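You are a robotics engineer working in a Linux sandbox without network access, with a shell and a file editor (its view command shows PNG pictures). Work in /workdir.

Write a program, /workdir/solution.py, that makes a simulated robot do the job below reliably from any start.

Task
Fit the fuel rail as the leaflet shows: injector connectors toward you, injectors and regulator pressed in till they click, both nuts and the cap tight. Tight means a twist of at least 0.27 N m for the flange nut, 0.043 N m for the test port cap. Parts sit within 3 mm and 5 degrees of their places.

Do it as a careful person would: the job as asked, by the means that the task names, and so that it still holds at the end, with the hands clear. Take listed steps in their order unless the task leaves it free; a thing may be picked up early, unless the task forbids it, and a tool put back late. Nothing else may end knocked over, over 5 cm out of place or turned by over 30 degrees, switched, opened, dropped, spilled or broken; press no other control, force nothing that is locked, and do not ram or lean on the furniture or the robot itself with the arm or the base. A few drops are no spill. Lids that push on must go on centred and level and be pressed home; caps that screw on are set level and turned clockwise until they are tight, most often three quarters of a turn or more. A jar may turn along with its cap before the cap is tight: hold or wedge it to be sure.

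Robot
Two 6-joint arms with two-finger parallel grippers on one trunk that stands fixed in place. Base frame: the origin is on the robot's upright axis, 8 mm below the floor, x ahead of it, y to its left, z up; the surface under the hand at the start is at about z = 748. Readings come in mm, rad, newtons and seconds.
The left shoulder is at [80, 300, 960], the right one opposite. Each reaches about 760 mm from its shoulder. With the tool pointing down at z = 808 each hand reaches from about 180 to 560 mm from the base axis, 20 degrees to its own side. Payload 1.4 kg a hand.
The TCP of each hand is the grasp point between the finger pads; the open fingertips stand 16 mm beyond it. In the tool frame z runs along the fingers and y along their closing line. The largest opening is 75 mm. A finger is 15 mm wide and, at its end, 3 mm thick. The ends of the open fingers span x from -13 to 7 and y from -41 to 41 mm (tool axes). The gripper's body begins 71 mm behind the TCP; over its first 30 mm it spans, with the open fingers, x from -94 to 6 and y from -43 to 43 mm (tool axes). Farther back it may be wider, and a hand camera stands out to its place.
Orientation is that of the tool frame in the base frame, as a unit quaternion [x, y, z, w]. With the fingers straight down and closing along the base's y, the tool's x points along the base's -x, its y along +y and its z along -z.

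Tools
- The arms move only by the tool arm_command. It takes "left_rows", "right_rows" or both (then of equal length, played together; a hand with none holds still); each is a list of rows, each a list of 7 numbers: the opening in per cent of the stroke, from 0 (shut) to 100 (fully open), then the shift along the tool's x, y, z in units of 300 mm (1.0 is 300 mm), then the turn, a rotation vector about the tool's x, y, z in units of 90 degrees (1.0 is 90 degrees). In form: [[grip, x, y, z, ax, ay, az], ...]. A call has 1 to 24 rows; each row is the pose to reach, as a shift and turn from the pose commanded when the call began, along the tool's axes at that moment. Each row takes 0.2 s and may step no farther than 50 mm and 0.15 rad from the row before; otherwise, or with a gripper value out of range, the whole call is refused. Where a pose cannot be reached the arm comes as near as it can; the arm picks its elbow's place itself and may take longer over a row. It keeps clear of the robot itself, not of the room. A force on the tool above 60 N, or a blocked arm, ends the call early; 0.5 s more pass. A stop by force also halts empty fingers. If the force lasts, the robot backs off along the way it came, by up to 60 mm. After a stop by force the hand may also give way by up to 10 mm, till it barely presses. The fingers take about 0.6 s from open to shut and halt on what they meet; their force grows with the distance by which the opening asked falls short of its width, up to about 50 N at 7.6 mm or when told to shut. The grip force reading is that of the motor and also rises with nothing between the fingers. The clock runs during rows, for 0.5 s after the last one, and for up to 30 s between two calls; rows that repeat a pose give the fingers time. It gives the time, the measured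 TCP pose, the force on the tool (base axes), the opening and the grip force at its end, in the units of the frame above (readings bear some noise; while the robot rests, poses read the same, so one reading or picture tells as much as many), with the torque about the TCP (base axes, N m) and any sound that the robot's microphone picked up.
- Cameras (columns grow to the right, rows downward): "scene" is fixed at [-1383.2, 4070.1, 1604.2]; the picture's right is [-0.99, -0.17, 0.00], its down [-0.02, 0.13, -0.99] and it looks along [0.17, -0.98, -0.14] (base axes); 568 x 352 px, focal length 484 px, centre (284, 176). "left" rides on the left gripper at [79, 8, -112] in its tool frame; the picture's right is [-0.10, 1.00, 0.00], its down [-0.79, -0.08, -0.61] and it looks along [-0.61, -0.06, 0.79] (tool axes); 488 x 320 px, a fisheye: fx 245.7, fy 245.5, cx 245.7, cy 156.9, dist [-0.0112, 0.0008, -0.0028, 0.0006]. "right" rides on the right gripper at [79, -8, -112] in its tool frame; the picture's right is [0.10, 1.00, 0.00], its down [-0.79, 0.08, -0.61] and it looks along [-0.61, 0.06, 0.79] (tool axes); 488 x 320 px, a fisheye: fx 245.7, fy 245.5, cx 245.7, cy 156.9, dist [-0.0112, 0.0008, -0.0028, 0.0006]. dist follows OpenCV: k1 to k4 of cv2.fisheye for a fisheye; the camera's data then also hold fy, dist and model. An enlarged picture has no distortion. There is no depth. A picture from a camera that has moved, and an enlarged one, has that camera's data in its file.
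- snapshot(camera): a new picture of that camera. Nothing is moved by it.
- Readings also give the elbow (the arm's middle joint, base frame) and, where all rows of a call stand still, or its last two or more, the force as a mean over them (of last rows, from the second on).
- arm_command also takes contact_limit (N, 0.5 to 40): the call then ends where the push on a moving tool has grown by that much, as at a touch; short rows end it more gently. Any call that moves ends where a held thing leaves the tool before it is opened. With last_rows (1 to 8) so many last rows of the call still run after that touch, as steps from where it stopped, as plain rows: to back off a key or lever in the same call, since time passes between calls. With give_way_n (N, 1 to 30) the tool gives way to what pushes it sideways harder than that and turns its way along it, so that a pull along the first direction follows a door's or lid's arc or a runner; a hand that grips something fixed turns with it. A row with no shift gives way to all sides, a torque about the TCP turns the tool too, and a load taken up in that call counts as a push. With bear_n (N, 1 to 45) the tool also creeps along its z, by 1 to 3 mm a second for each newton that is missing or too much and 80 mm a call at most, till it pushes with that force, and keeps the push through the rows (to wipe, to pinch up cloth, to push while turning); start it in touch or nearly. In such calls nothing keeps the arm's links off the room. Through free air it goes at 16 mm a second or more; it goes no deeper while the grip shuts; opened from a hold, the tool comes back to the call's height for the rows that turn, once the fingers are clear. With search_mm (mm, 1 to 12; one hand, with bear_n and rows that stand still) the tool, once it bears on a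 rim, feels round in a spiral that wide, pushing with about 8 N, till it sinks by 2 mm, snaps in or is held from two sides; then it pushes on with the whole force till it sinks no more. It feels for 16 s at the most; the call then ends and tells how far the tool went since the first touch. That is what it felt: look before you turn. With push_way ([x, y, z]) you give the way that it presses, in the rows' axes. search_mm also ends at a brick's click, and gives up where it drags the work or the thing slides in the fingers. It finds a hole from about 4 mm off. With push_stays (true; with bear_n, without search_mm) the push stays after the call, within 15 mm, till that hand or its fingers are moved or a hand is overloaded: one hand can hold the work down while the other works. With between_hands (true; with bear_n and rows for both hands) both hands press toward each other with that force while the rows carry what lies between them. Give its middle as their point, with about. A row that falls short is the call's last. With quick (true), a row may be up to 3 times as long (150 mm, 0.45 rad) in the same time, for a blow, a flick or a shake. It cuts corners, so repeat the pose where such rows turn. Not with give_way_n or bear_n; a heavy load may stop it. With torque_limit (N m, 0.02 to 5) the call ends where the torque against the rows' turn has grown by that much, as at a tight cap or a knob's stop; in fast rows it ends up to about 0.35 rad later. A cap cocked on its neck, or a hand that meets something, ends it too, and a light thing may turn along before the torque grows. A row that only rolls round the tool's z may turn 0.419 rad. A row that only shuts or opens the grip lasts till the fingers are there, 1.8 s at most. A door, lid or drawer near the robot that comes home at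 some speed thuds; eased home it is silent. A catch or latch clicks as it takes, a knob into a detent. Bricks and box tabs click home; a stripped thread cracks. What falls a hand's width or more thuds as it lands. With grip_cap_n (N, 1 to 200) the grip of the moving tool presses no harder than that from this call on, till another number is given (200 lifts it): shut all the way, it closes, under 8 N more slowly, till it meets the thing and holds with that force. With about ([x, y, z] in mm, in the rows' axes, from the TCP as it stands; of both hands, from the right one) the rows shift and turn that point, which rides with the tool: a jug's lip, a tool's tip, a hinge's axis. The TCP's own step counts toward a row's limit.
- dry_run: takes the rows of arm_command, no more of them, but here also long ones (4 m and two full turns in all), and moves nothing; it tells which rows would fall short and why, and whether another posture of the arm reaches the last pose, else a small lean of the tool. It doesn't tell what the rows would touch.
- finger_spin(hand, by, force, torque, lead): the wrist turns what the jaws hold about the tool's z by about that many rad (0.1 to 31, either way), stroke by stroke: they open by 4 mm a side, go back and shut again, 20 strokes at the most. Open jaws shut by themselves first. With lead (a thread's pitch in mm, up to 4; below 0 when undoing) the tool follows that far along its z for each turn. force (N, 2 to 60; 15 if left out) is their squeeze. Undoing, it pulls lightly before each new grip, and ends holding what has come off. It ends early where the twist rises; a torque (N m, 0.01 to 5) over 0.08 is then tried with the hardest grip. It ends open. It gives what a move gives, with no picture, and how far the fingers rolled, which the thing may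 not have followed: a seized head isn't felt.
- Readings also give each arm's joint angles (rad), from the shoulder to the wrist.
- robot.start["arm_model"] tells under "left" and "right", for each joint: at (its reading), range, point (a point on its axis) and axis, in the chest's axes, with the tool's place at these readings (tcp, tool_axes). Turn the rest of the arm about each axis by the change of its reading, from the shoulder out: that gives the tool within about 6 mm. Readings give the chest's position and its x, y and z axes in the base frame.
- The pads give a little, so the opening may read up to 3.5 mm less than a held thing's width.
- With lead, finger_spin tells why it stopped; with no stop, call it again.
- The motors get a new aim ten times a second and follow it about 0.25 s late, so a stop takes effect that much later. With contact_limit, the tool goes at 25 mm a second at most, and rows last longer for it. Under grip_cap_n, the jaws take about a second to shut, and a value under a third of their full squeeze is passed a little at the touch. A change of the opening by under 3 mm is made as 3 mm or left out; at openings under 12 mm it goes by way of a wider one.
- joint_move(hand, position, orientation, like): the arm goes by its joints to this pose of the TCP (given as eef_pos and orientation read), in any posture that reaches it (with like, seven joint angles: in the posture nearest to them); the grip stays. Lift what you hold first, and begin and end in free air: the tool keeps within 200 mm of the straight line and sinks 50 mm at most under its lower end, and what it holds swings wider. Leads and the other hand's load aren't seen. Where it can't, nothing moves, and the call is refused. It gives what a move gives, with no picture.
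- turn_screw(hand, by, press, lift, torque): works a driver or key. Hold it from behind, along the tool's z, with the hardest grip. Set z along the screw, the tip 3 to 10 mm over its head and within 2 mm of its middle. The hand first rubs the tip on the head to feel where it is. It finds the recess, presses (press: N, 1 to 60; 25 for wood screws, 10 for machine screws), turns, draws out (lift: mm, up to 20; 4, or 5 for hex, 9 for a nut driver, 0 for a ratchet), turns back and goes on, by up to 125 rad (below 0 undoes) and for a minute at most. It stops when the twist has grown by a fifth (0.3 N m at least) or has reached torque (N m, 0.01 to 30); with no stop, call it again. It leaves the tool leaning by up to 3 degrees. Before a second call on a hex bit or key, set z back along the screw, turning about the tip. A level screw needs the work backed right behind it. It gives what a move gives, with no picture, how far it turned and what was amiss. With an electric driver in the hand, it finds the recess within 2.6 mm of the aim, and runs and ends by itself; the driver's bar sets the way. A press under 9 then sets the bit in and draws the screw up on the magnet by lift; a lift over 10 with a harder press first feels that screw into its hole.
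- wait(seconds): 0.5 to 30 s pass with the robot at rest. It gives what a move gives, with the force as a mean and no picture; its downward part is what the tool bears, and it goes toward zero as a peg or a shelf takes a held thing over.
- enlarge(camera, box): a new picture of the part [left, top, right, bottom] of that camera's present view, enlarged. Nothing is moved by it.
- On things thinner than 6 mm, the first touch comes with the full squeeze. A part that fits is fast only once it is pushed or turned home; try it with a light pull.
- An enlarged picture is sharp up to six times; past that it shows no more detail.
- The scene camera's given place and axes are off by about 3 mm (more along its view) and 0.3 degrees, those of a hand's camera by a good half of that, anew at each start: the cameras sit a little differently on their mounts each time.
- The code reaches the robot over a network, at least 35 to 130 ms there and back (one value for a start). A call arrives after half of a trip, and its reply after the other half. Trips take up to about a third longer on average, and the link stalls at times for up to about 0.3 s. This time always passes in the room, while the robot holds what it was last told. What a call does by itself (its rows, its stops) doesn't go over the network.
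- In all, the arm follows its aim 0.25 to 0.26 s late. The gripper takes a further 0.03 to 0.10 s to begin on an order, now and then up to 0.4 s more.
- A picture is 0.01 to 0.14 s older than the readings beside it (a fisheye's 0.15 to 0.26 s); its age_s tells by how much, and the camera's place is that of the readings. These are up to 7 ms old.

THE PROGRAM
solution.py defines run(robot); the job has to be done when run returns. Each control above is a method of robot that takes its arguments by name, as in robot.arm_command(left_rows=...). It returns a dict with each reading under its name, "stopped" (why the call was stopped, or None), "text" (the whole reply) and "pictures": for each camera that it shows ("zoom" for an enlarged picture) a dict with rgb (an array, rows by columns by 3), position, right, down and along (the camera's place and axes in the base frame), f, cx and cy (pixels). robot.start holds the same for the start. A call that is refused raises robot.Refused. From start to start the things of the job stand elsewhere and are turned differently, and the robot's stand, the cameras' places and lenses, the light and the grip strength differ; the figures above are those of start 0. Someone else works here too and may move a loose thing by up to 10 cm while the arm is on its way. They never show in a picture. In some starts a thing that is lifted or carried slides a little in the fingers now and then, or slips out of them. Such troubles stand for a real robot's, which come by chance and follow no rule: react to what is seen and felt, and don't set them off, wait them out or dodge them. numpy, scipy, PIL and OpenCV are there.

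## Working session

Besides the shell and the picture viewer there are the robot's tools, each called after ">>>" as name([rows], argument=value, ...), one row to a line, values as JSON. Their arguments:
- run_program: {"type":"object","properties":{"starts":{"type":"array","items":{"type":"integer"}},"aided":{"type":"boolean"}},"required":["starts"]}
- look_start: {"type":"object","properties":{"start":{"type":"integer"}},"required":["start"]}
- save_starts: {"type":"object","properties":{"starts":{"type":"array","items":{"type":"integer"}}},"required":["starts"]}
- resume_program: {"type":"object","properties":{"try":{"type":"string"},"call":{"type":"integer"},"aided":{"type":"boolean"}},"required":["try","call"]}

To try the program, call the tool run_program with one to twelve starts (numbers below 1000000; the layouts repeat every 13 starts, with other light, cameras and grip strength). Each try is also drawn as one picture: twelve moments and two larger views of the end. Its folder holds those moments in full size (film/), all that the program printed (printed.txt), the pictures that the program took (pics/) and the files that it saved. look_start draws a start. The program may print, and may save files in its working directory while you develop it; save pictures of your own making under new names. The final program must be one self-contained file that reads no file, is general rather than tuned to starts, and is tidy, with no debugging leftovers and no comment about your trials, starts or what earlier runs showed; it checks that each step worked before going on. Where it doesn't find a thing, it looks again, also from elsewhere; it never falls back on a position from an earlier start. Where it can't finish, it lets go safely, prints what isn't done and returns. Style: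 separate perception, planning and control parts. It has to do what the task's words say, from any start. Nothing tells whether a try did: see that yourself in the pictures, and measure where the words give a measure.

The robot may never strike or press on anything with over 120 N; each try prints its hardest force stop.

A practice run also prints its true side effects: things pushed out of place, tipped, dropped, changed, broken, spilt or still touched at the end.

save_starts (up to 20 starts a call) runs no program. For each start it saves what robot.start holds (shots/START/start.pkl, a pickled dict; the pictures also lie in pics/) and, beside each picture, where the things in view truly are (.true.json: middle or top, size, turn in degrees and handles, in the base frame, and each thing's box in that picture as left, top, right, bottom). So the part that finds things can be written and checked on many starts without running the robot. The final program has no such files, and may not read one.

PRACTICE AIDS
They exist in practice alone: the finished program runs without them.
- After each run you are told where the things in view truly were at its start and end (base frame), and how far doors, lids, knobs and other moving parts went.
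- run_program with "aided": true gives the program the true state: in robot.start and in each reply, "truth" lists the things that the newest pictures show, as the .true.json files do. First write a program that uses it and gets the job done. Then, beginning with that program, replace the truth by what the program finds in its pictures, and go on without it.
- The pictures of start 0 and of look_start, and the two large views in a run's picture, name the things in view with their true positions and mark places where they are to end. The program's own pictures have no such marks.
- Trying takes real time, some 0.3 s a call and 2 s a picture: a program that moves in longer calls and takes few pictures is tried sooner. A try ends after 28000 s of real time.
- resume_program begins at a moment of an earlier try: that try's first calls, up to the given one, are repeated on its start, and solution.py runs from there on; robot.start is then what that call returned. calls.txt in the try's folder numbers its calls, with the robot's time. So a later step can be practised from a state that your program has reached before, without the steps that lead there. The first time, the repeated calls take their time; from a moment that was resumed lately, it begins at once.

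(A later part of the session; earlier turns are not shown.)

```bash
cd /workdir && cat src/a_geometry.py src/b_shape.py
```

```text
"""Fits a fuel rail to its manifold with two arms and their hand cameras.

The file has five parts: geometry, shapes of the things, perception, planning
and control, and the job itself.  Lengths are in mm, angles in rad unless named
otherwise, and a pose is a 4 x 4 matrix.
"""
import re
from functools import cached_property, lru_cache

import cv2
import numpy as np
from scipy.optimize import least_squares
from scipy.spatial import ConvexHull
from scipy.spatial.transform import Rotation

# =============================================================================
# Geometry
# =============================================================================

X, Y, Z = np.eye(3)
DEG = np.pi / 180


def unit(v):
    v = np.asarray(v, float)
    return v / np.maximum(np.linalg.norm(v, axis=-1, keepdims=True), 1e-12)


def length(v):
    return np.linalg.norm(v, axis=-1)


def dot(a, b):
    return np.sum(a * b, axis=-1)


def wrap(angle):
    return (angle + np.pi) % (2 * np.pi) - np.pi


def angle_between(a, b):
    return np.arccos(np.clip(dot(unit(a), unit(b)), -1, 1))


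def heading(v):
    return np.arctan2(v[..., 1], v[..., 0])


def rot(axis, angle):
    """Rotation matrices about the x (0), y (1) or z (2) axis."""
    angle = np.asarray(angle, float)
    matrix = np.zeros(angle.shape + (3, 3))
    i, j = (axis + 1) % 3, (axis + 2) % 3
    matrix[..., axis, axis] = 1
    matrix[..., i, i] = matrix[..., j, j] = np.cos(angle)
    matrix[..., j, i] = np.sin(angle)
    matrix[..., i, j] = -np.sin(angle)
    return matrix


def rotation(vector):
    return Rotation.from_rotvec(vector).as_matrix()


def rotation_vector(matrix):
    return Rotation.from_matrix(matrix).as_rotvec()


def swing(a, b):
    """The shortest rotation that takes direction a to direction b."""
    axis = np.cross(a, b)
    if length(axis) < 1e-9:
        axis = square_to(a)
    return rotation(unit(axis) * angle_between(a, b))


def square_to(v):
    return unit(np.cross(v, X if abs(unit(v)[0]) < 0.8 else Y))


def transposed(matrix):
    return np.swapaxes(matrix, -1, -2)


def turned(matrix, v):
    return np.einsum('...ij,...j->...i', matrix, v)


def pose(position=(0, 0, 0), axes=np.eye(3)):
    position, axes = np.asarray(position, float), np.asarray(axes, float)
    result = np.zeros(np.broadcast_shapes(position.shape[:-1], axes.shape[:-2]) + (4, 4))
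    result[..., :3, :3] = axes
    result[..., :3, 3] = position
    result[..., 3, 3] = 1
    return result


def place_of(frame):
    return frame[..., :3, 3]


def axes_of(frame):
    return frame[..., :3, :3]


def axis_of(frame, index=2):
    return frame[..., :3, index]


def inverse(frame):
    back = transposed(axes_of(frame))
    return pose(-turned(back, place_of(frame)), back)


def carry(frame, points):
    """Points given in a frame, in that frame's parent."""
    return np.asarray(points, float) @ transposed(axes_of(frame)) + place_of(frame)


def shifted(frame, shift):
    return pose(place_of(frame) + shift, axes_of(frame))


def nudged(frame, step):
    """The frame moved by step[:3] and turned about its own origin by step[3:]."""
    return pose(place_of(frame) + step[..., :3], rotation(step[..., 3:]) @ axes_of(frame))


def difference(goal, frame):
    """The step for which nudged(frame, step) is the goal."""
    turn = rotation_vector(axes_of(goal) @ transposed(axes_of(frame)))
    return np.concatenate([place_of(goal) - place_of(frame), turn], axis=-1)


def turned_about(frame, point, matrix):
    return pose(point + turned(matrix, place_of(frame) - point), matrix @ axes_of(frame))


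def lever(arm):
    """Turns a step of a frame into the step of a point that rides at arm from it."""
    matrix = np.eye(6)
    matrix[:3, 3:] = np.cross(np.eye(3), arm).T
    return matrix


def spread(shift, turn_deg, axes=np.eye(3)):
    """Covariance of a step, from standard deviations along and about the given axes."""
    sigma = np.r_[np.broadcast_to(shift, 3), np.broadcast_to(turn_deg, 3) * DEG]
    frame = np.kron(np.eye(2), axes)
    return frame @ np.diag(sigma ** 2) @ frame.T


def spread_at(covariance, arm):
    """The covariance of a step of a frame, as that of a frame that rides at arm from it."""
    return lever(arm) @ covariance @ lever(arm).T


class Kinematics:
    """Closed-form kinematics of one arm; both arms use the same signs of the angles."""

    OFFSET, UPPER, WRIST = 20.0, 264.0, 74.0
    FORE = np.array([245.0, 0.0, 60.0])
    TOOL = np.array([44.0, 0.0, 166.3])
    TOOL_AXES = np.array([[0, 0, 1.0], [0, 1, 0], [-1, 0, 0]])
    LIMITS = np.array([[-2.58, 2.58], [-1.536, 2.059], [-1.536, 1.484],
                       [-1.536, 1.536], [-1.536, 1.536], [-2.059, 2.059]])

    def __init__(self, side):
        self.sign = 1 if side == 'left' else -1
        self.base = np.array([60.0, 300.0 * self.sign, 960.0])

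    def chain(self, q):
        """Tool pose, a point on each joint's axis, and each joint's axis."""
        q = np.asarray(q, float)
        column = rot(2, q[..., 0])
        upper = column @ rot(1, q[..., 1])
        fore = upper @ rot(1, q[..., 2])
        wrist = fore @ rot(1, q[..., 3])
        hand = wrist @ rot(2, q[..., 4])
        tool = hand @ rot(0, q[..., 5]) @ self.TOOL_AXES
        shoulder = self.base + self.OFFSET * column[..., 0]
        elbow = shoulder + self.UPPER * upper[..., 2]
        knuckle = elbow + fore @ self.FORE
        centre = knuckle + self.WRIST * wrist[..., 0]
        points = [np.broadcast_to(self.base, elbow.shape), shoulder, elbow, knuckle, centre, centre]
        axes = [column[..., 2]] + [column[..., 1]] * 3 + [wrist[..., 2], hand[..., 0]]
        return pose(centre + tool @ self.TOOL, tool), np.stack(points, -2), np.stack(axes, -2)

    def forward(self, q):
        return self.chain(q)[0]

    def jacobian(self, q):
        tool, points, axes = self.chain(q)
        linear = np.cross(axes, place_of(tool)[..., None, :] - points)
        return transposed(np.concatenate([linear, axes], axis=-1))

    def solve(self, tool):
        """Joint angles for tool poses, and how far they keep from the limits (< 0: no reach)."""
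        centre = place_of(tool) - axes_of(tool) @ self.TOOL - self.base
        yaw = heading(centre)
        local = rot(2, -yaw) @ axes_of(tool) @ self.TOOL_AXES.T
        lean = np.arcsin(np.clip(local[..., 1, 0], -1, 1))
        pitch = np.arctan2(-local[..., 2, 0], local[..., 0, 0])
        pitch = np.where(pitch < -1.5, pitch + 2 * np.pi, pitch)
        roll = np.arctan2(-local[..., 1, 2], local[..., 1, 1])
        out = length(centre[..., :2]) - self.OFFSET - self.WRIST * np.cos(pitch)
        up = centre[..., 2] + self.WRIST * np.sin(pitch)
        fore = length(self.FORE)
        cosine = (out ** 2 + up ** 2 - self.UPPER ** 2 - fore ** 2) / (2 * self.UPPER * fore)
        bend = np.arccos(np.clip(cosine, -1, 1))
        shoulder = np.arctan2(out, up) - np.arctan2(fore * np.sin(bend), self.UPPER + fore * np.cos(bend))
        elbow = bend - np.arctan2(self.FORE[0], self.FORE[2])
        q = np.stack([yaw, shoulder, elbow, pitch - shoulder - elbow, lean, roll], axis=-1)
        margin = np.minimum(q - self.LIMITS[:, 0], self.LIMITS[:, 1] - q).min(axis=-1)
        return q, np.minimum(margin, np.where(cosine < 1, bend - 0.3, 0.7 - cosine))


# =============================================================================
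# Shapes
# =============================================================================

class Shape:
    """A rigid thing's surfaces (to hide things), edges (to be seen) and bulk (to be avoided)."""

    def __init__(self):
        self.cones = np.zeros((0, 10))    # origin, axis, r0, z0, r1, z1
        self.hulls = []                   # planes of convex bodies
        self.edges = np.zeros((0, 11))    # point, tangent or axis, radius, slope, side, spacing, group
        self.rods = np.zeros((0, 8))      # middle, axis, radius, half length
        self.boxes = np.zeros((0, 15))    # middle, half sizes, axes
        self.colour, self.tinted = None, np.zeros((0, 3))    # points that show a telling colour
        self.groups = 0

    @staticmethod
    def _stations(span):
        count = max(2, int(span / 0.7))
        return (np.arange(count) + 0.5) / count

    def _mark(self, points, directions, span, radius=0.0, slope=0.0, side=0.0):
        rows = np.zeros((len(points), 11))
        rows[:, :3], rows[:, 3:6], rows[:, 6] = points, directions, radius
        rows[:, 7:] = slope, side, span / len(points), self.groups
        self.edges = np.vstack([self.edges, rows])
        self.groups += 1

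    def line(self, a, b):
        a, b = np.array(a, float), np.array(b, float)
        span = length(b - a)
        self._mark(a + self._stations(span)[:, None] * (b - a), unit(b - a), span)

    def loop(self, corners):
        for a, b in zip(corners, np.roll(corners, -1, axis=0)):
            self.line(a, b)

    def circle(self, centre, axis, radius):
        u = square_to(axis)
        v = np.cross(axis, u)
        angle = 2 * np.pi * self._stations(2 * np.pi * radius)[:, None]
        self._mark(centre + radius * (np.cos(angle) * u + np.sin(angle) * v),
                   np.cos(angle) * v - np.sin(angle) * u, 2 * np.pi * radius)

    def lathe(self, origin, axis, profile):
        """A turned body.  Profile rows are (radius, height, flags): 'o' shows the circle
        there, '|' the outline from there to the next row."""
        origin = np.array(origin, float)
        for (r0, z0, flags), following in zip(profile, profile[1:] + [None]):
            if 'o' in flags:
                self.circle(origin + z0 * axis, axis, r0)
            if following is None:
                break
            r1, z1 = following[:2]
            z1 = z1 if abs(z1 - z0) > 1e-3 else z0 + 1e-3
            self.cones = np.vstack([self.cones, [*origin, *axis, r0, z0, r1, z1]])
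            if '|' in flags:
                span = np.hypot(r1 - r0, z1 - z0)
                part = self._stations(span)
                for side in (-1, 1):
                    self._mark(origin + (z0 + part[:, None] * (z1 - z0)) * axis, axis, span,
                               r0 + part * (r1 - r0), (r1 - r0) / (z1 - z0), side)

    def hull(self, corners):
        self.hulls.append(np.unique(np.round(ConvexHull(corners).equations, 6), axis=0))

    def block(self, low, high):
        """A box that hides things and is to be avoided."""
        self.hull([(x, y, z) for x in (low[0], high[0]) for y in (low[1], high[1]) for z in (low[2], high[2])])
        self.box(low, high)

    def box(self, low, high, frame=np.eye(4)):
        low, high = np.array(low, float), np.array(high, float)
        row = [*carry(frame, (low + high) / 2), *np.abs(high - low) / 2, *axes_of(frame).ravel()]
        self.boxes = np.vstack([self.boxes, row])

    def rod(self, origin, axis, radius, z0, z1):
        middle = np.array(origin, float) + axis * (z0 + z1) / 2
        self.rods = np.vstack([self.rods, [*middle, *axis, radius, abs(z1 - z0) / 2]])

    def edge_points(self, eye):
        """Edge samples as seen from eye: points, tangents, points to test for sight, validity."""
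        points, tangents = self.edges[:, :3].copy(), self.edges[:, 3:6].copy()
        probes, valid = points.copy(), np.ones(len(points), bool)
        rows = np.flatnonzero(self.edges[:, 8])
        centre, axis = points[rows], tangents[rows]
        radius, slope, side = self.edges[rows, 6:9].T
        height = dot(eye - centre, axis)
        across = eye - centre - height[:, None] * axis
        cosine = (radius + slope * height) / np.maximum(length(across), 1e-6)
        valid[rows] = np.abs(cosine) < 0.95
        sine = side * np.sqrt(np.maximum(1 - cosine ** 2, 0))
        radial = cosine[:, None] * unit(across) + sine[:, None] * np.cross(axis, unit(across))
        points[rows] = centre + radius[:, None] * radial
        probes[rows] = points[rows] + 0.1 * radial
        tangents[rows] = unit(axis + slope[:, None] * radial)
        return points, tangents, probes, valid

    def first_hit(self, eye, rays):
        """Distance along each ray from eye to the nearest surface."""
        nearest = np.full(len(rays), np.inf)
        if len(self.cones):
            origin, axis = self.cones[:, :3], self.cones[:, 3:6]
            r0, z0, r1, z1 = self.cones[:, 6:].T
            middle = origin + axis * (z0 + z1)[:, None] / 2 - eye
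            bound = np.maximum(r0, r1) ** 2 + (z1 - z0) ** 2 / 4
            ray, cone = np.nonzero(dot(middle, middle) - (rays @ middle.T) ** 2 < bound)
            start = (eye - origin)[cone]
            height, climb = dot(start, axis[cone]), dot(rays[ray], axis[cone])
            slope = ((r1 - r0) / (z1 - z0))[cone]
            radius = r0[cone] + slope * (height - z0[cone])
            a = 1 - climb ** 2 * (1 + slope ** 2)
            b = dot(start, rays[ray]) - climb * (height + slope * radius)
            c = dot(start, start) - height ** 2 - radius ** 2
            root = b * b - a * c
            a = np.where(np.abs(a) < 1e-12, 1e-12, a)
            for sign in (-1, 1):
                t = (-b + sign * np.sqrt(np.abs(root))) / a
                z = height + t * climb
                hit = (root > 0) & (t > 0) & ((z - z0[cone]) * (z - z1[cone]) <= 0)
                np.minimum.at(nearest, ray[hit], t[hit])
        for planes in self.hulls:
            rate = rays @ planes[:, :3].T
            t = -(planes[:, :3] @ eye + planes[:, 3]) / np.where(np.abs(rate) < 1e-9, 1e-9, rate)
            enter = np.where(rate < -1e-9, t, 0).max(axis=1)
            leave = np.where(rate < -1e-9, np.inf, t).min(axis=1)
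            nearest = np.where((enter < leave) & (enter > 0), np.minimum(nearest, enter), nearest)
        return nearest

    @cached_property
    def bounds(self):
        """Low and high corner of each box and rod of the bulk."""
        extents = [np.abs(box[6:].reshape(3, 3)) @ box[3:6] for box in self.boxes]
        extents += [rod[7] * np.abs(rod[3:6]) + rod[6] * np.sqrt(1 - rod[3:6] ** 2) for rod in self.rods]
        middles = np.vstack([self.boxes[:, :3], self.rods[:, :3]])
        return middles - extents, middles + extents

    @cached_property
    def middle(self):
        return (self.bounds[0].min(axis=0) + self.bounds[1].max(axis=0)) / 2

    @cached_property
    def size(self):
        return self.bounds[1].max(axis=0) - self.bounds[0].min(axis=0)

    @cached_property
    def balls(self):
        """Rows of centre and radius that stand for the bulk while it is carried."""
        rows = []
        for low, high in zip(*self.bounds):
            radius = max(np.min(high - low) / 2, 3.0)
            steps = [np.linspace(a + radius, b - radius, int(np.ceil((b - a) / (1.6 * radius))))
                     if b - a > 2.4 * radius else [(a + b) / 2] for a, b in zip(low, high)]
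            rows += [(x, y, z, 1.1 * radius) for x in steps[0] for y in steps[1] for z in steps[2]]
        return np.array(rows)

    def distance(self, points, horizon):
        """Signed distance from points to the bulk; horizon stands for all that is farther."""
        nearest = np.full(len(points), float(horizon))
        rows = np.flatnonzero((np.abs(points - self.middle) < self.size / 2 + horizon).all(axis=1))
        if not len(rows):
            return nearest
        points, gaps = points[rows], nearest[rows]
        near = ((self.bounds[0] < points.max(axis=0) + horizon)
                & (self.bounds[1] > points.min(axis=0) - horizon)).all(axis=1)
        for box in self.boxes[near[:len(self.boxes)]]:
            x, y, z = (np.abs((points - box[:3]) @ box[6:].reshape(3, 3)) - box[3:6]).T
            outside = np.sqrt(np.maximum(x, 0) ** 2 + np.maximum(y, 0) ** 2 + np.maximum(z, 0) ** 2)
            gaps = np.minimum(gaps, outside + np.minimum(np.maximum(np.maximum(x, y), z), 0))
        for rod in self.rods[near[len(self.boxes):]]:
            offset = points - rod[:3]
            along = offset @ rod[3:6]
            out = np.sqrt(np.maximum(np.einsum('ij,ij->i', offset, offset) - along ** 2, 0)) - rod[6]
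            end = np.abs(along) - rod[7]
            outside = np.sqrt(np.maximum(out, 0) ** 2 + np.maximum(end, 0) ** 2)
            gaps = np.minimum(gaps, outside + np.minimum(np.maximum(out, end), 0))
        nearest[rows] = gaps
        return nearest


class Thing:
    """A shape at a pose, with the job's common size factor."""

    def __init__(self, kind, shape, frame, scale=1.0):
        self.kind, self.shape, self.frame, self.scale = kind, shape, frame, scale

    def at(self, frame):
        return Thing(self.kind, self.shape, frame, self.scale)

    @property
    def place(self):
        return place_of(self.frame)

    @property
    def middle(self):
        return self.point(self.shape.middle)

    @property
    def size(self):
        return self.shape.size * self.scale

    def point(self, local):
        return carry(self.frame, np.asarray(local, float) * self.scale)

    def local(self, points):
        return carry(inverse(self.frame), points) / self.scale

    def first_hit(self, eye, rays):
        return self.shape.first_hit(self.local(eye), rays @ axes_of(self.frame)) * self.scale

    def balls(self):
        balls = self.shape.balls * self.scale
        return np.column_stack([carry(self.frame, balls[:, :3]), balls[:, 3]])

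    def distance(self, points, horizon=60.0):
        return self.shape.distance(self.local(points), horizon / self.scale) * self.scale
```

```bash
cd /workdir && cat src/c_things.py
```

```text
# The things at size factor 1.  Each stands on its origin with z up; x points away from the robot
# and y to its left when the thing is fitted.

ORIGIN = np.zeros(3)
PITCH = 91.0
BOSS_Y = PITCH * np.array([1.5, 0.5, -0.5, -1.5])
BOSS_TOP, SEAL_FLOOR = 71.1, 66.1
STUD_X, STUD_Y, POST_TOP, STUD_TOP = 45.2, (PITCH, -PITCH), 110.9, 154.5
PLATE = ((-65.6, -202.2, 0), (130.7, 202.2, 6))
SEAL_HEIGHT, SPACER_HEIGHT, NUT_HEIGHT, CAP_HEIGHT = 10.9, 27.2, 9.0, 17.0
NOZZLE, INJECTOR_HEIGHT, SPIGOT = 19.3, 78.9, 11.9
BAR_SIDE, BAR_LOW, BAR_TOP, TAB_LOW, TAB_TOP = 10.75, 14.9, 34.2, 16.0, 19.2
PORT_Y, PORT_FOOT, PORT_TOP = 160.6, 39.7, 48.7
SOCKET_Y, SOCKET_TOP = -160.9, 47.0
BLOCK_PITCH, BLOCK_HALF = 64.2, (133.7, 69.5)
SEAL_BLOCK_TOP, PARTS_BLOCK_TOP = 28.6, 21.3
SEAL_SPOTS = [(BLOCK_PITCH * k, 37.3, SEAL_BLOCK_TOP) for k in (-1.5, -0.5, 0.5, 1.5)]
INJECTOR_HOLES = [(BLOCK_PITCH * k, -26.8, SEAL_BLOCK_TOP) for k in (-1.5, -0.5, 0.5, 1.5)]
SPACER_SPOTS = [(BLOCK_PITCH * k, 34.5, PARTS_BLOCK_TOP) for k in (-1.5, -0.5)]
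NUT_SPOTS = [(BLOCK_PITCH * k, -34.5, PARTS_BLOCK_TOP) for k in (-1.5, -0.5)]
CAP_SPOT, REGULATOR_HOLE = (37.0, -35.0, PARTS_BLOCK_TOP), (36.1, 30.6, PARTS_BLOCK_TOP)


def rectangle(low, high, z):
    return np.array([(low[0], low[1], z), (high[0], low[1], z), (high[0], high[1], z), (low[0], high[1], z)])


def manifold_shape():
    shape = Shape()
    shape.block(*PLATE)
    for z in (0, 6):
        shape.loop(rectangle(*PLATE, z))
    for near, far in ((-38.7, -25.9), (93.1, 106.2)):
        shape.hull([(x, side * y, z) for x in (near, far) for side in (-1, 1)
                    for y, z in ((175.8, 6), (175.8, 49.7), (171.8, 57.7))])
        shape.box((near, -175.8, 0), (far, 175.8, 57.7))
        for x in (near, far):
            for z in (6, 57.7):
                shape.line((x, -166, z), (x, 166, z))
            for y in (-175.8, 175.8):
                shape.line((x, y, 16), (x, y, 47.7))
    for y in BOSS_Y:
        shape.lathe((0, y, 0), Z, [(17.5, 30, ''), (17.5, 46, '|'), (17.5, 67.5, 'o|'), (17.5, BOSS_TOP, 'o'),
                                   (13.6, BOSS_TOP, 'o'), (13, 69.1, 'o'), (13, SEAL_FLOOR, 'o'),
                                   (7, SEAL_FLOOR, 'o'), (7, 52, '')])
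        shape.lathe((0, y, 30.1), X, [(21.9, -25.9, 'o|'), (21.9, 93.1, 'o')])
        shape.circle(np.array([-38.7, y, 30.1]), X, 18.3)
        shape.rod((0, y, 0), Z, 17.5, 30, BOSS_TOP)
        shape.rod((0, y, 30.1), X, 21.9, -26, 93)
    for y in STUD_Y:
        shape.lathe((STUD_X, y, 0), Z, [(14, 6, ''), (12.3, 53, '|'), (10.2, POST_TOP, 'o'), (4.1, POST_TOP, 'o|'),
                                        (4.1, STUD_TOP - 1, ''), (3.5, STUD_TOP, 'o'), (0, STUD_TOP, '')])
        shape.block((STUD_X - 4, y - 30, 6), (STUD_X + 4, y + 30, 44))
        shape.rod((STUD_X, y, 0), Z, 13, 6, 60)
        shape.rod((STUD_X, y, 0), Z, 11, 60, POST_TOP)
        shape.rod((STUD_X, y, 0), Z, 4.1, POST_TOP, STUD_TOP)
    for y in (-PITCH, 0, PITCH):
        shape.circle(np.array([-38.7, y, 47.6]), X, 4.1)
    for x in (-52.9, 120.7):
        for y in (-191.6, 191.6):
            shape.lathe((x, y, 0), Z, [(8.5, 6, ''), (8.5, 6.8, 'o'), (5.5, 6.8, ''), (5.5, 11, ''), (0, 11, '')])
            shape.rod((x, y, 0), Z, 6.5, 6, 11)
    return shape


def ring_shape(radius, height, bore, bevel):
    shape = Shape()
    shape.lathe(ORIGIN, Z, [(bore, 1.3, 'o'), (bore + 1.3, 0, 'o'), (radius - bevel, 0, ''), (radius, bevel, 'o|'),
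                            (radius, height - bevel, 'o'), (radius - bevel, height, 'o'),
                            (bore + 1.3, height, 'o'), (bore, height - 1.3, 'o'), (bore, 1.3, '')])
    shape.rod(ORIGIN, Z, radius, 0, height)
    return shape


def seal_shape():
    shape = ring_shape(11.9, SEAL_HEIGHT, 7.05, 1.1)
    shape.colour = 'black'
    shape.tinted = np.array([(9.6 * np.cos(k), 9.6 * np.sin(k), 9.5) for k in np.arange(8) * np.pi / 4])
    return shape


def cap_shape():
    shape = Shape()
    shape.lathe(ORIGIN, Z, [(0, 0, ''), (7.2, 0, 'o|'), (7.2, 10.7, 'o|'), (7.2, 15.9, 'o'), (3.5, 16.7, ''),
                            (0, CAP_HEIGHT, '')])
    shape.rod(ORIGIN, Z, 7.2, 0, CAP_HEIGHT)
    shape.colour, shape.tinted = 'black', np.array([(0, 0, z) for z in (1, 4, 7, 10)])
    return shape


def nut_shape():
    """Its flats face along y and at every 60 degrees from there."""
    shape = Shape()
    shape.lathe(ORIGIN, Z, [(4.6, 0, ''), (9.3, 0, 'o'), (9.3, 1.6, 'o'), (7, 2.5, ''), (4.6, 2.5, '')])
    shape.circle(NUT_HEIGHT * Z, Z, 4.6)
    corners = np.array([(8.1 * np.cos(k), 8.1 * np.sin(k), 0) for k in np.arange(6) * np.pi / 3])
    shape.hull(np.vstack([corners + 1.6 * Z, corners + NUT_HEIGHT * Z]))
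    shape.loop(corners + NUT_HEIGHT * Z)
    for corner in corners:
        shape.line(corner + 2.5 * Z, corner + NUT_HEIGHT * Z)
    shape.rod(ORIGIN, Z, 9.3, 0, 1.6)
    shape.rod(ORIGIN, Z, 7, 1.6, NUT_HEIGHT)
    return shape


def regulator_shape():
    shape = Shape()
    shape.lathe(ORIGIN, Z, [(0, 0, ''), (4.5, 0, 'o|'), (6.4, 3.2, '|'), (6.4, SPIGOT, 'o'), (10.6, SPIGOT, '|'),
                            (17.2, 16.2, 'o|'), (17.2, 25.8, 'o'), (19.8, 25.8, 'o|'), (19.8, 29.1, 'o'),
                            (17.1, 29.1, 'o|'), (17.1, 39.8, '|'), (13.9, 44.2, 'o'), (2.3, 44.2, '|'),
                            (2.3, 53.1, ''), (3.1, 53.1, '|'), (2.1, 57.2, 'o'), (0, 57.2, '')])
    for radius, low, high in ((6.4, 0, SPIGOT), (13, SPIGOT, 44.2), (17.2, 16, 40.5), (19.8, 25.8, 29.1),
                              (3, 44.2, 57.2)):
        shape.rod(ORIGIN, Z, radius, low, high)
    return shape


def injector_shape():
    """Its connector points along -x."""
    shape = Shape()
    shape.lathe(ORIGIN, Z, [(0, 0, ''), (4.2, 0, 'o|'), (6.4, 4.4, '|'), (6.4, NOZZLE, 'o'), (9.5, NOZZLE, 'o'),
                            (11.2, 20.9, 'o|'), (11.2, 36.4, 'o|'), (11.2, 54.8, '|'), (8.5, 58.9, 'o'),
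                            (5.9, 58.9, 'o|'), (5.9, 69.5, 'o|'), (7.8, 71.6, '|'), (5.9, 75.4, 'o|'),
                            (4.9, INJECTOR_HEIGHT, 'o'), (0, INJECTOR_HEIGHT, '')])
    shape.block((-28.5, -8.5, 40.9), (-5, 8.5, 54.7))
    end = np.array([(-28.5, y, z) for y, z in ((-8.5, 40.9), (8.5, 40.9), (8.5, 54.7), (-8.5, 54.7))])
    shape.loop(end)
    for corner in end:
        shape.line(corner, corner + 19 * X)
    for radius, low, high in ((6.4, 0, NOZZLE), (11.2, 20, 56), (5.9, 56, INJECTOR_HEIGHT), (7.8, 70.5, 73.5)):
        shape.rod(ORIGIN, Z, radius, low, high)
    shape.colour = 'green'
    shape.tinted = np.array([(x, y, z) for x in (5, -4, -14, -23) for y in (-3, 3) for z in (45, 51)])
    return shape


def rail_shape():
    shape = Shape()

    def section(y, inset=0.0):
        side, low, top, bevel = BAR_SIDE - inset, BAR_LOW + inset, BAR_TOP - inset, 3.2 - inset
        return np.array([(sign * x, y, z) for sign in (-1, 1) for x, z in
                         ((side - bevel, low), (side, low + bevel), (side, top - bevel), (side - bevel, top))])

    shape.hull(np.vstack([section(-177), section(177), section(-180.3, 3), section(180.3, 3)]))
    shape.box((-BAR_SIDE, -180.3, BAR_LOW), (BAR_SIDE, 180.3, BAR_TOP))
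    for a, b in zip(section(-176), section(176)):
        shape.line(a, b)
    for y in (-180.3, 180.3):
        shape.loop(np.array([(-7.6, y, 18), (-7.6, y, 31), (7.6, y, 31), (7.6, y, 18)]))
    for y in BOSS_Y:
        shape.lathe((0, y, 0), Z, [(0, 0, ''), (11.8, 0, 'o|'), (11.8, 15.5, 'o'), (7, 15.5, '')])
        shape.rod((0, y, 0), Z, 11.8, 0, 15.5)
    shape.lathe((0, SOCKET_Y, 0), Z, [(10.5, BAR_TOP, 'o|'), (10.5, SOCKET_TOP, 'o'), (8.3, SOCKET_TOP, 'o'),
                                      (7.3, SOCKET_TOP - 1, 'o'), (7.3, BAR_TOP, '')])
    shape.rod((0, SOCKET_Y, 0), Z, 10.5, BAR_TOP, SOCKET_TOP)
    shape.lathe((0, PORT_Y, 0), Z, [(6.7, BAR_TOP, '|'), (6.7, PORT_FOOT, ''), (4.05, PORT_FOOT, 'o|'),
                                    (4.05, PORT_TOP, 'o'), (0, PORT_TOP + 0.5, '')])
    shape.rod((0, PORT_Y, 0), Z, 7, BAR_TOP, PORT_FOOT)
    shape.rod((0, PORT_Y, 0), Z, 4.05, PORT_FOOT, PORT_TOP)
    shape.lathe((0, 180.3, 24.5), Y, [(8, 0, ''), (8, 5, ''), (4.3, 5, '|'), (4.3, 17.5, ''), (5.3, 17.5, '|'),
                                      (3.6, 23.5, 'o'), (0, 23.5, '')])
    shape.rod((0, 180.3, 24.5), Y, 6, 0, 23.5)
    for y in STUD_Y:
        tip = [(STUD_X + 12.7 * np.cos(k), y + 12.7 * np.sin(k), TAB_TOP) for k in np.linspace(-80, 80, 9) * DEG]
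        outline = np.array([(BAR_SIDE, y - 17.2, TAB_TOP), *tip, (BAR_SIDE, y + 17.2, TAB_TOP)])
        for a, b in zip(outline, outline[1:]):
            shape.line(a, b)
        shape.hull(np.vstack([outline, outline - (TAB_TOP - TAB_LOW) * Z]))
        shape.circle(np.array([STUD_X, y, TAB_TOP]), Z, 5.4)
        shape.box((BAR_SIDE, y - 14.5, TAB_LOW), (STUD_X + 11, y + 14.5, TAB_TOP))
    shape.colour, shape.tinted = 'blue', np.array([(0, y, 28) for y in np.linspace(-140, 140, 15)])
    return shape


def block_shape(half, top, holes, bore=6.7):
    shape = Shape()
    low, high = (-half[0], -half[1], 0), (*half, top)
    shape.block(low, high)
    for z in (0, top):
        shape.loop(rectangle(low, high, z))
    for corner in rectangle(low, high, 0):
        shape.line(corner, corner + top * Z)
    for hole in holes:
        shape.circle(np.array(hole), Z, bore)
    return shape


def driver_shape():
    """The nut driver in its stand."""
    shape = block_shape((53.5, 34), 36.5, [(0, 0, 36.5)], bore=10)
    shape.lathe(ORIGIN, Z, [(4, 36.5, '|'), (4, 72, ''), (11, 72, '|'), (14.5, 77, '|'), (14.5, 143, '|'),
                            (11, 148, 'o'), (0, 148, '')])
    shape.rod(ORIGIN, Z, 19, 36.5, 152)
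    shape.colour, shape.tinted = 'orange', np.array([(0, 0, z) for z in np.linspace(85, 140, 8)])
    return shape


def leaflet_shape():
    """The leaflet on its tent-shaped stand, with the origin in the middle of its front foot."""
    shape = Shape()
    lean, slope, half = 20 * DEG, 305.0, 227.0
    ridge = slope * np.array([np.sin(lean), 0, np.cos(lean)])
    shape.hull([corner + side * half * Y for corner in (ORIGIN, ridge, 2 * ridge[0] * X) for side in (-1, 1)])
    shape.loop(np.array([half * Y, half * Y + ridge, ridge - half * Y, -half * Y]))
    shape.box((0, -half, 0), (90, half, slope), pose(axes=rot(1, lean)))
    return shape


SHAPES = {
    'manifold': manifold_shape(),
    'seal': seal_shape(),
    'injector': injector_shape(),
    'spacer': ring_shape(9.5, SPACER_HEIGHT, 4.75, 0.5),
    'rail': rail_shape(),
    'nut': nut_shape(),
    'cap': cap_shape(),
    'regulator': regulator_shape(),
    'seal block': block_shape(BLOCK_HALF, SEAL_BLOCK_TOP, INJECTOR_HOLES),
    'parts block': block_shape(BLOCK_HALF, PARTS_BLOCK_TOP, [REGULATOR_HOLE]),
    'driver': driver_shape(),
    'leaflet': leaflet_shape(),
}


def make(kind, frame, scale):
    return Thing(kind, SHAPES[kind], frame, scale)


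# The hand, in the tool frame.  Finger rows: z, x of the back edge, thickness.

FINGER = np.array([(16, -4, 2.8), (-11, -32, 7.7), (-36, -58, 18.3), (-46, -76, 22.5), (-51, -92, 24.7),
                   (-64, -92, 24.7)])
FINGER_FRONT, FULL_OPENING = 6.0, 75.0
CAMERA_MOUNTS = {
    'left': pose((79.85, 6.3, -112.6), rotation(rotation_vector(
        [[-0.0962, -0.7878, -0.6083], [0.9954, -0.0759, -0.0591], [0.0004, -0.6112, 0.7915]]))),
    'right': pose((79.25, -6.4, -113.6), rotation(rotation_vector(
        [[0.0982, -0.7868, -0.6094], [0.9952, 0.0779, 0.0597], [0.0005, -0.6123, 0.7906]]))),
}


@lru_cache(maxsize=128)
def hand_shape(opening):
    """What the hand hides from its own camera, with a millimetre to spare."""
    shape = Shape()
    for side in (-1, 1):
        for rows in (FINGER[:2], FINGER[1:]):
            shape.hull([(x, side * (opening / 2 + y), z + (z > 0)) for z, back, thickness in rows
                        for x in (back - 1, FINGER_FRONT + 1) for y in (-1, thickness + 1)])
    shape.hull([(x, y, z) for x in (-95, 8) for y in (-66, 66) for z in (-57, -250)])
    return shape


def finger_edges(opening):
    """The edges that the fingers show to their own camera."""
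    shape = Shape()
    for side in (-1, 1):
        for ends in (((6, 2.77, 16), (5.8, 7.71, -11.05)), ((5.8, 7.71, -11.05), (5.5, 24.68, -51.11)),
                     ((-3.5, -0.49, 16), (-35, 1.32, -14)), ((5, 0.1, 16), (-2.5, 0.1, 16))):
            shape.line(*[(x, side * (opening / 2 + y), z) for x, y, z in ends])
    return shape


def finger_balls():
    """Rows of centre and radius for the finger on the +y side of a shut hand."""
    rows = []
    for z in (14.5, 11.5, 8, 4, -1, -7, -14, -22, -31, -42, -55):
        back, thickness = (np.interp(-z, -FINGER[:, 0], FINGER[:, k]) for k in (1, 2))
        radius = thickness / 2
        first, last = FINGER_FRONT - radius, back + radius
        for x in np.linspace(first, last, int(np.ceil((first - last) / max(5, 1.7 * radius))) + 1):
            rows.append((x, radius, z, radius * (1 if z > -10 else 1.15)))
    return np.array(rows)


FINGER_BALLS = finger_balls()
BODY_BALLS = np.array([(x, y, -82, 25) for x in (-74, -44, -14) for y in (-23, 23)]
                      + [(-44, 0, z, 38) for z in (-118, -148, -178)]
                      + [(-80, 0, -105, 24), (8, 0, -127, 15), (32, 0, -127, 15), (56, 0, -127, 15),
                         (86, 0, -121, 24)])


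def hand_balls(opening):
    """The bulk of the hand for one opening or an array of them."""
    half = np.asarray(opening, float)[..., None, None] / 2 * [0, 1, 0, 0]
    finger = FINGER_BALLS + half
    return np.concatenate([finger, finger * [1, -1, 1, 1], BODY_BALLS + 0 * half], axis=-2)
```

```bash
cd /workdir && cat src/d_vision.py
```

```text
# =============================================================================
# Perception
# =============================================================================

class Picture:
    """One picture with its lens, and the pose at which its camera is believed to be."""

    def __init__(self, data, camera, hand):
        self.rgb = data['rgb']
        self.focal = np.array([data['f'], data.get('fy', data['f'])])
        self.centre = np.array([data['cx'], data['cy']]) - 0.5
        self.bend = np.array(data['dist']) if 'dist' in data else None
        self.size = np.array(self.rgb.shape[1::-1])
        self.camera = camera
        self.hand = hand
        self._smooth, self._fields = {}, {}

    @property
    def eye(self):
        return place_of(self.camera)

    def repose(self, camera):
        """Moves the picture, and the hand in it, to a better known pose."""
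        if self.hand:
            self.hand = self.hand.at(camera @ inverse(self.camera) @ self.hand.frame)
        self.camera = camera

    def _bent(self, angle):
        return angle * np.polyval([*self.bend[::-1], 1], angle ** 2)

    def project(self, points):
        local = (np.asarray(points, float) - self.eye) @ axes_of(self.camera)
        if self.bend is None:
            return self.centre + self.focal * local[..., :2] / np.maximum(local[..., 2:], 1e-3)
        out = np.maximum(length(local[..., :2]), 1e-9)
        angle = np.minimum(np.arctan2(out, local[..., 2]), 1.6)
        return self.centre + self.focal * local[..., :2] * (self._bent(angle) / out)[..., None]

    def rays(self, pixels):
        flat = (np.asarray(pixels, float) - self.centre) / self.focal
        if self.bend is not None:
            bent = np.maximum(length(flat), 1e-9)
            angle = bent
            for _ in range(3):
                angle = angle + bent - self._bent(angle)
            flat = flat * (np.tan(np.minimum(angle, 1.5)) / bent)[..., None]
        local = np.concatenate([flat, np.ones(flat.shape[:-1] + (1,))], axis=-1)
        return unit(local) @ axes_of(self.camera).T

    def inside(self, pixels, border=2):
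        within = np.all((pixels >= border) & (pixels <= self.size - 1 - border), axis=-1)
        if self.bend is not None:
            within &= length((pixels - self.centre) / self.focal) < 1.02
        return within

    def smooth(self, blur):
        """The picture blurred, on a scale on which steps count alike in light and shade."""
        if blur not in self._smooth:
            self._smooth[blur] = np.log(cv2.GaussianBlur(self.rgb.astype(np.float32), (0, 0), blur) + 25)
        return self._smooth[blur]

    def edge_field(self, blur):
        """Sharp edges spread over blur pixels, as the first two harmonics of their direction."""
        if blur not in self._fields:
            image = self.smooth(0.7)
            dx, dy = (cv2.Sobel(image, cv2.CV_32F, *order) / 8 for order in ((1, 0), (0, 1)))
            tensor = dot(dx, dx) - dot(dy, dy) + 2j * dot(dx, dy)
            slope = np.sqrt(np.abs(tensor)).astype(np.float32)
            crest = np.maximum(slope - cv2.GaussianBlur(slope, (0, 0), 2), 0)
            strength = crest ** 2 / (crest ** 2 + 0.012 ** 2) * self.unhidden
            phase = tensor / (np.abs(tensor) + 1e-12)
            field = np.dstack([part(phase ** k) * strength for k in (1, 2) for part in (np.real, np.imag)])
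            field = cv2.GaussianBlur(field.astype(np.float32), (0, 0), blur) * (0.5 + blur)
            self._fields[blur] = field / np.maximum(1, length(field) / 1.4)[..., None]
        return self._fields[blur]

    @cached_property
    def unhidden(self):
        """1 for pixels that show neither the hand nor the rim of the lens, else 0."""
        columns, rows = (np.arange(1.5, size, 4) for size in self.size)
        pixels = np.stack(np.meshgrid(columns, rows), axis=-1).reshape(-1, 2)
        free = self.inside(pixels, 0) & np.isinf(self.hand.first_hit(self.eye, self.rays(pixels)))
        free = cv2.erode(free.reshape(len(rows), -1).astype(np.uint8), np.ones((2, 2)))
        return cv2.resize(free, tuple(self.size), interpolation=cv2.INTER_NEAREST)

    def sample(self, image, pixels):
        flat = np.ascontiguousarray(pixels.reshape(pixels.shape[0], -1, 2), np.float32)
        values = cv2.remap(image, flat, None, cv2.INTER_LINEAR, borderMode=cv2.BORDER_REPLICATE)
        return values.reshape(pixels.shape[:-1] + image.shape[2:])

    def sees(self, points, others=(), slack=0.8):
        """Which points lie in the picture and are hidden neither by the hand nor by others."""
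        seen = self.inside(self.project(points))
        for thing in filter(None, (self.hand, *others)):
            rows = np.flatnonzero(seen)
            offset = points[rows] - self.eye
            seen[rows] = thing.first_hit(self.eye, unit(offset)) > length(offset) - slack
        return seen


class EdgeTrace:
    """The visible edge samples of a thing in one picture, and the picture's edges across them."""

    CONTRAST = 0.035

    def __init__(self, picture, thing, others, pitch):
        """pitch: the wanted distance between samples, in pixels."""
        points, tangents, probes, valid = thing.shape.edge_points(thing.local(picture.eye))
        points, tangents = thing.point(points), tangents @ axes_of(thing.frame).T
        pixels = picture.project(points)
        along = (picture.project(points + 0.01 * tangents) - pixels) * 100
        run = np.cumsum(np.minimum(length(along) * thing.shape.edges[:, 9] * thing.scale / pitch, 1))
        rows = np.flatnonzero(valid & (np.diff(np.floor(run), prepend=0) > 0) & picture.inside(pixels))
        rows = rows[picture.sees(thing.point(probes[rows]), (thing, *others))]
        self.picture, self.rows = picture, rows
        self.points, self.pixels, self.along = points[rows], pixels[rows], unit(along[rows])
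        self.normals = self.along[:, ::-1] * [1, -1]
        pull = np.stack([dot(picture.project(self.points + 0.01 * axis) - self.pixels, self.normals)
                         for axis in (X, Y, Z)], axis=-1) * 100
        self.jacobian = np.hstack([pull, np.cross(self.points - thing.place, pull)])

    def strengths(self, reach, stride=1):
        """Edge strength from 0 to 1 at offsets -reach to reach (in strides) across each sample."""
        if not len(self.rows):
            return np.zeros((0, 2 * reach + 1))
        across = np.arange(-reach - 1, reach + 2)[:, None, None] * self.normals[:, None, None]
        aside = np.array([-1.5, 0, 1.5])[:, None] * self.along[:, None, None]
        grid = self.pixels[:, None, None] + stride * (across + aside)
        colours = self.picture.sample(self.picture.smooth(0.7 * stride), grid)
        middle = colours.mean(axis=2)
        slope = length(middle[:, 2:] - middle[:, :-2]) / 2
        skew = length(colours[:, 1:-1, 2] - colours[:, 1:-1, 0]) / 3
        slope = slope * slope ** 2 / (slope ** 2 + 2 * skew ** 2 + 1e-9)
        return slope / (slope + self.CONTRAST) * self.picture.inside(grid[:, 1:-1, 1])

    def peaks(self, reach, stride=1, keep=4):
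        """Offsets in pixels and strengths of the strongest edges across each sample."""
        strength = self.strengths(reach + 1, stride)
        before, middle, after = strength[:, :-2], strength[:, 1:-1], strength[:, 2:]
        top = np.where((middle >= before) & (middle > after), middle, 0)
        fraction = 0.5 * (after - before) / np.maximum(2 * middle - before - after, 1e-9)
        best = np.argsort(-top, axis=1)[:, :keep]
        offsets = best - reach + np.clip(np.take_along_axis(fraction, best, 1), -0.5, 0.5)
        return offsets * stride, np.take_along_axis(top, best, 1)


class Fit:
    """The outcome of matching a thing's edges to pictures."""

    def __init__(self, thing, information, match, count):
        self.thing, self.information, self.match, self.count = thing, information, match, count


def fit_edges(thing, pictures, doubt, others=(), blurs=(4, 2, 1, 1), expected=None):
    """Moves a thing until its edges lie on those of the pictures.

    doubt is the covariance of its pose about expected (by default where it starts);
    blurs are the match tolerances in pixels, from coarse to fine.
    """
    expected = thing.frame if expected is None else expected
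    stiffness = np.linalg.inv(doubt)
    information, match, count = np.zeros((6, 6)), 0.0, 0
    for blur in blurs:
        stride = max(1, int(round(blur / 2.5)))
        traces = [EdgeTrace(picture, thing, others, 3 + blur / 2) for picture in pictures]
        jacobian = np.vstack([trace.jacobian for trace in traces])
        count = len(jacobian)
        if count < 8:
            return Fit(thing, np.zeros((6, 6)), 0.0, count)
        found = [trace.peaks(int(np.ceil(3 * blur / stride)), stride) for trace in traces]
        offsets, strengths = (np.vstack(part) for part in zip(*found))
        strayed, step = difference(thing.frame, expected), np.zeros(6)
        for sigma in blur * np.array([1.2, 1, 1, 0.8, 0.8, 0.7]):
            misses = offsets - (jacobian @ step)[:, None]
            votes = strengths ** 2 * np.exp(-0.5 * (misses / sigma) ** 2)
            votes /= votes.sum(axis=1, keepdims=True) + 0.08
            weight = votes.sum(axis=1) / (2 * sigma) ** 2
            pull = (votes * offsets).sum(axis=1) / (2 * sigma) ** 2
            information = jacobian.T @ (jacobian * weight[:, None])
            step = np.linalg.solve(information + stiffness, jacobian.T @ pull - stiffness @ strayed)
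        match = float(votes.sum(axis=1).mean())
        thing = thing.at(nudged(thing.frame, step))
    return Fit(thing, information, match, count)


def slide_onto_edges(thing, picture, span, others=(), keep=1):
    """The thing shifted square to the line of sight, by up to span, to where its edges match best."""
    sight = unit(thing.place - picture.eye)
    plane = np.stack([square_to(sight), np.cross(sight, square_to(sight))])
    per_mm = picture.focal[0] / length(thing.place - picture.eye)
    stride = max(1, int(np.ceil(span * per_mm / 24)))
    trace = EdgeTrace(picture, thing, others, 3 + 2 * stride)
    if len(trace.rows) < 8:
        return [thing]
    steps = int(np.ceil(span * per_mm / stride))
    reach = 2 * steps
    strength = trace.strengths(reach, stride)
    grid = np.stack(np.meshgrid(*[np.arange(-steps, steps + 1)] * 2), axis=-1) * stride / per_mm @ plane
    index = np.rint(grid.reshape(-1, 3) @ trace.jacobian[:, :3].T / stride).astype(int)
    score = strength[np.arange(len(strength)), np.clip(index + reach, 0, 2 * reach)].mean(axis=1)
    score = score.reshape(grid.shape[:2]).astype(np.float32)
    tops = np.argwhere(score >= cv2.dilate(score, np.ones((3, 3))))
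    tops = tops[np.argsort(-score[tuple(tops.T)])[:keep]]
    return [thing.at(shifted(thing.frame, grid[row, column])) for row, column in tops]


def sweep(thing, pictures, places, blur, tile=110.0, samples=60):
    """How well the thing's edges match the pictures when it is shifted to each of many places.

    blur is the match tolerance in mm.  The score is near 0 for a chance match and at most 1.
    """
    total, weight = np.zeros(len(places)), np.zeros(len(places))
    cells, members = np.unique(np.floor(places[:, :2] / tile), axis=0, return_inverse=True)
    for cell in range(len(cells)):
        rows = np.flatnonzero(members.ravel() == cell)
        sample = thing.at(pose(places[rows].mean(axis=0), axes_of(thing.frame)))
        for picture in pictures:
            if not picture.inside(picture.project(sample.middle), -0.3 * picture.size.min()):
                continue
            points, tangents, probes, valid = thing.shape.edge_points(sample.local(picture.eye))
            chosen = np.flatnonzero(valid)[::max(1, len(points) // (3 * samples))]
            sight = sample.point(probes[chosen]) - picture.eye
            chosen = chosen[sample.first_hit(picture.eye, unit(sight)) > length(sight) - 0.8]
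            points, tangents = sample.point(points[chosen]), tangents[chosen] @ axes_of(sample.frame).T
            run = picture.project(points + 0.1 * tangents) - picture.project(points)
            shares, phase = length(run) / length(run).sum(), -np.exp(2j * heading(run))
            pattern = np.stack([0.6 * phase.real, 0.6 * phase.imag,
                                0.4 * (phase ** 2).real, 0.4 * (phase ** 2).imag], axis=-1) * shares[:, None]
            per_mm = picture.focal[0] / length(sample.middle - picture.eye)
            field = picture.edge_field(float(np.clip(np.round(blur * per_mm), 1, 12)))
            pixels = picture.project(points + (places[rows] - sample.place)[:, None])
            shown = picture.inside(pixels) * picture.sample(picture.unhidden, pixels)
            total[rows] += np.einsum('npk,pk,np->n', picture.sample(field, pixels), pattern, shown)
            weight[rows] += shown @ shares
    return total / (weight + 0.3)


def summits(places, scores, apart, count):
    """Indices of the best places that lie some way apart."""
    chosen, scores = [], scores.copy()
    while len(chosen) < count and scores.max() > 0:
        chosen.append(int(scores.argmax()))
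        scores[length(places - places[chosen[-1]]) < apart] = 0
    return chosen


def level_grid(low, high, step, z):
    x, y = np.meshgrid(*[np.arange(a, b + 1e-6, step) for a, b in zip(low, high)])
    return np.column_stack([x.ravel(), y.ravel(), np.full(x.size, float(z))])
```

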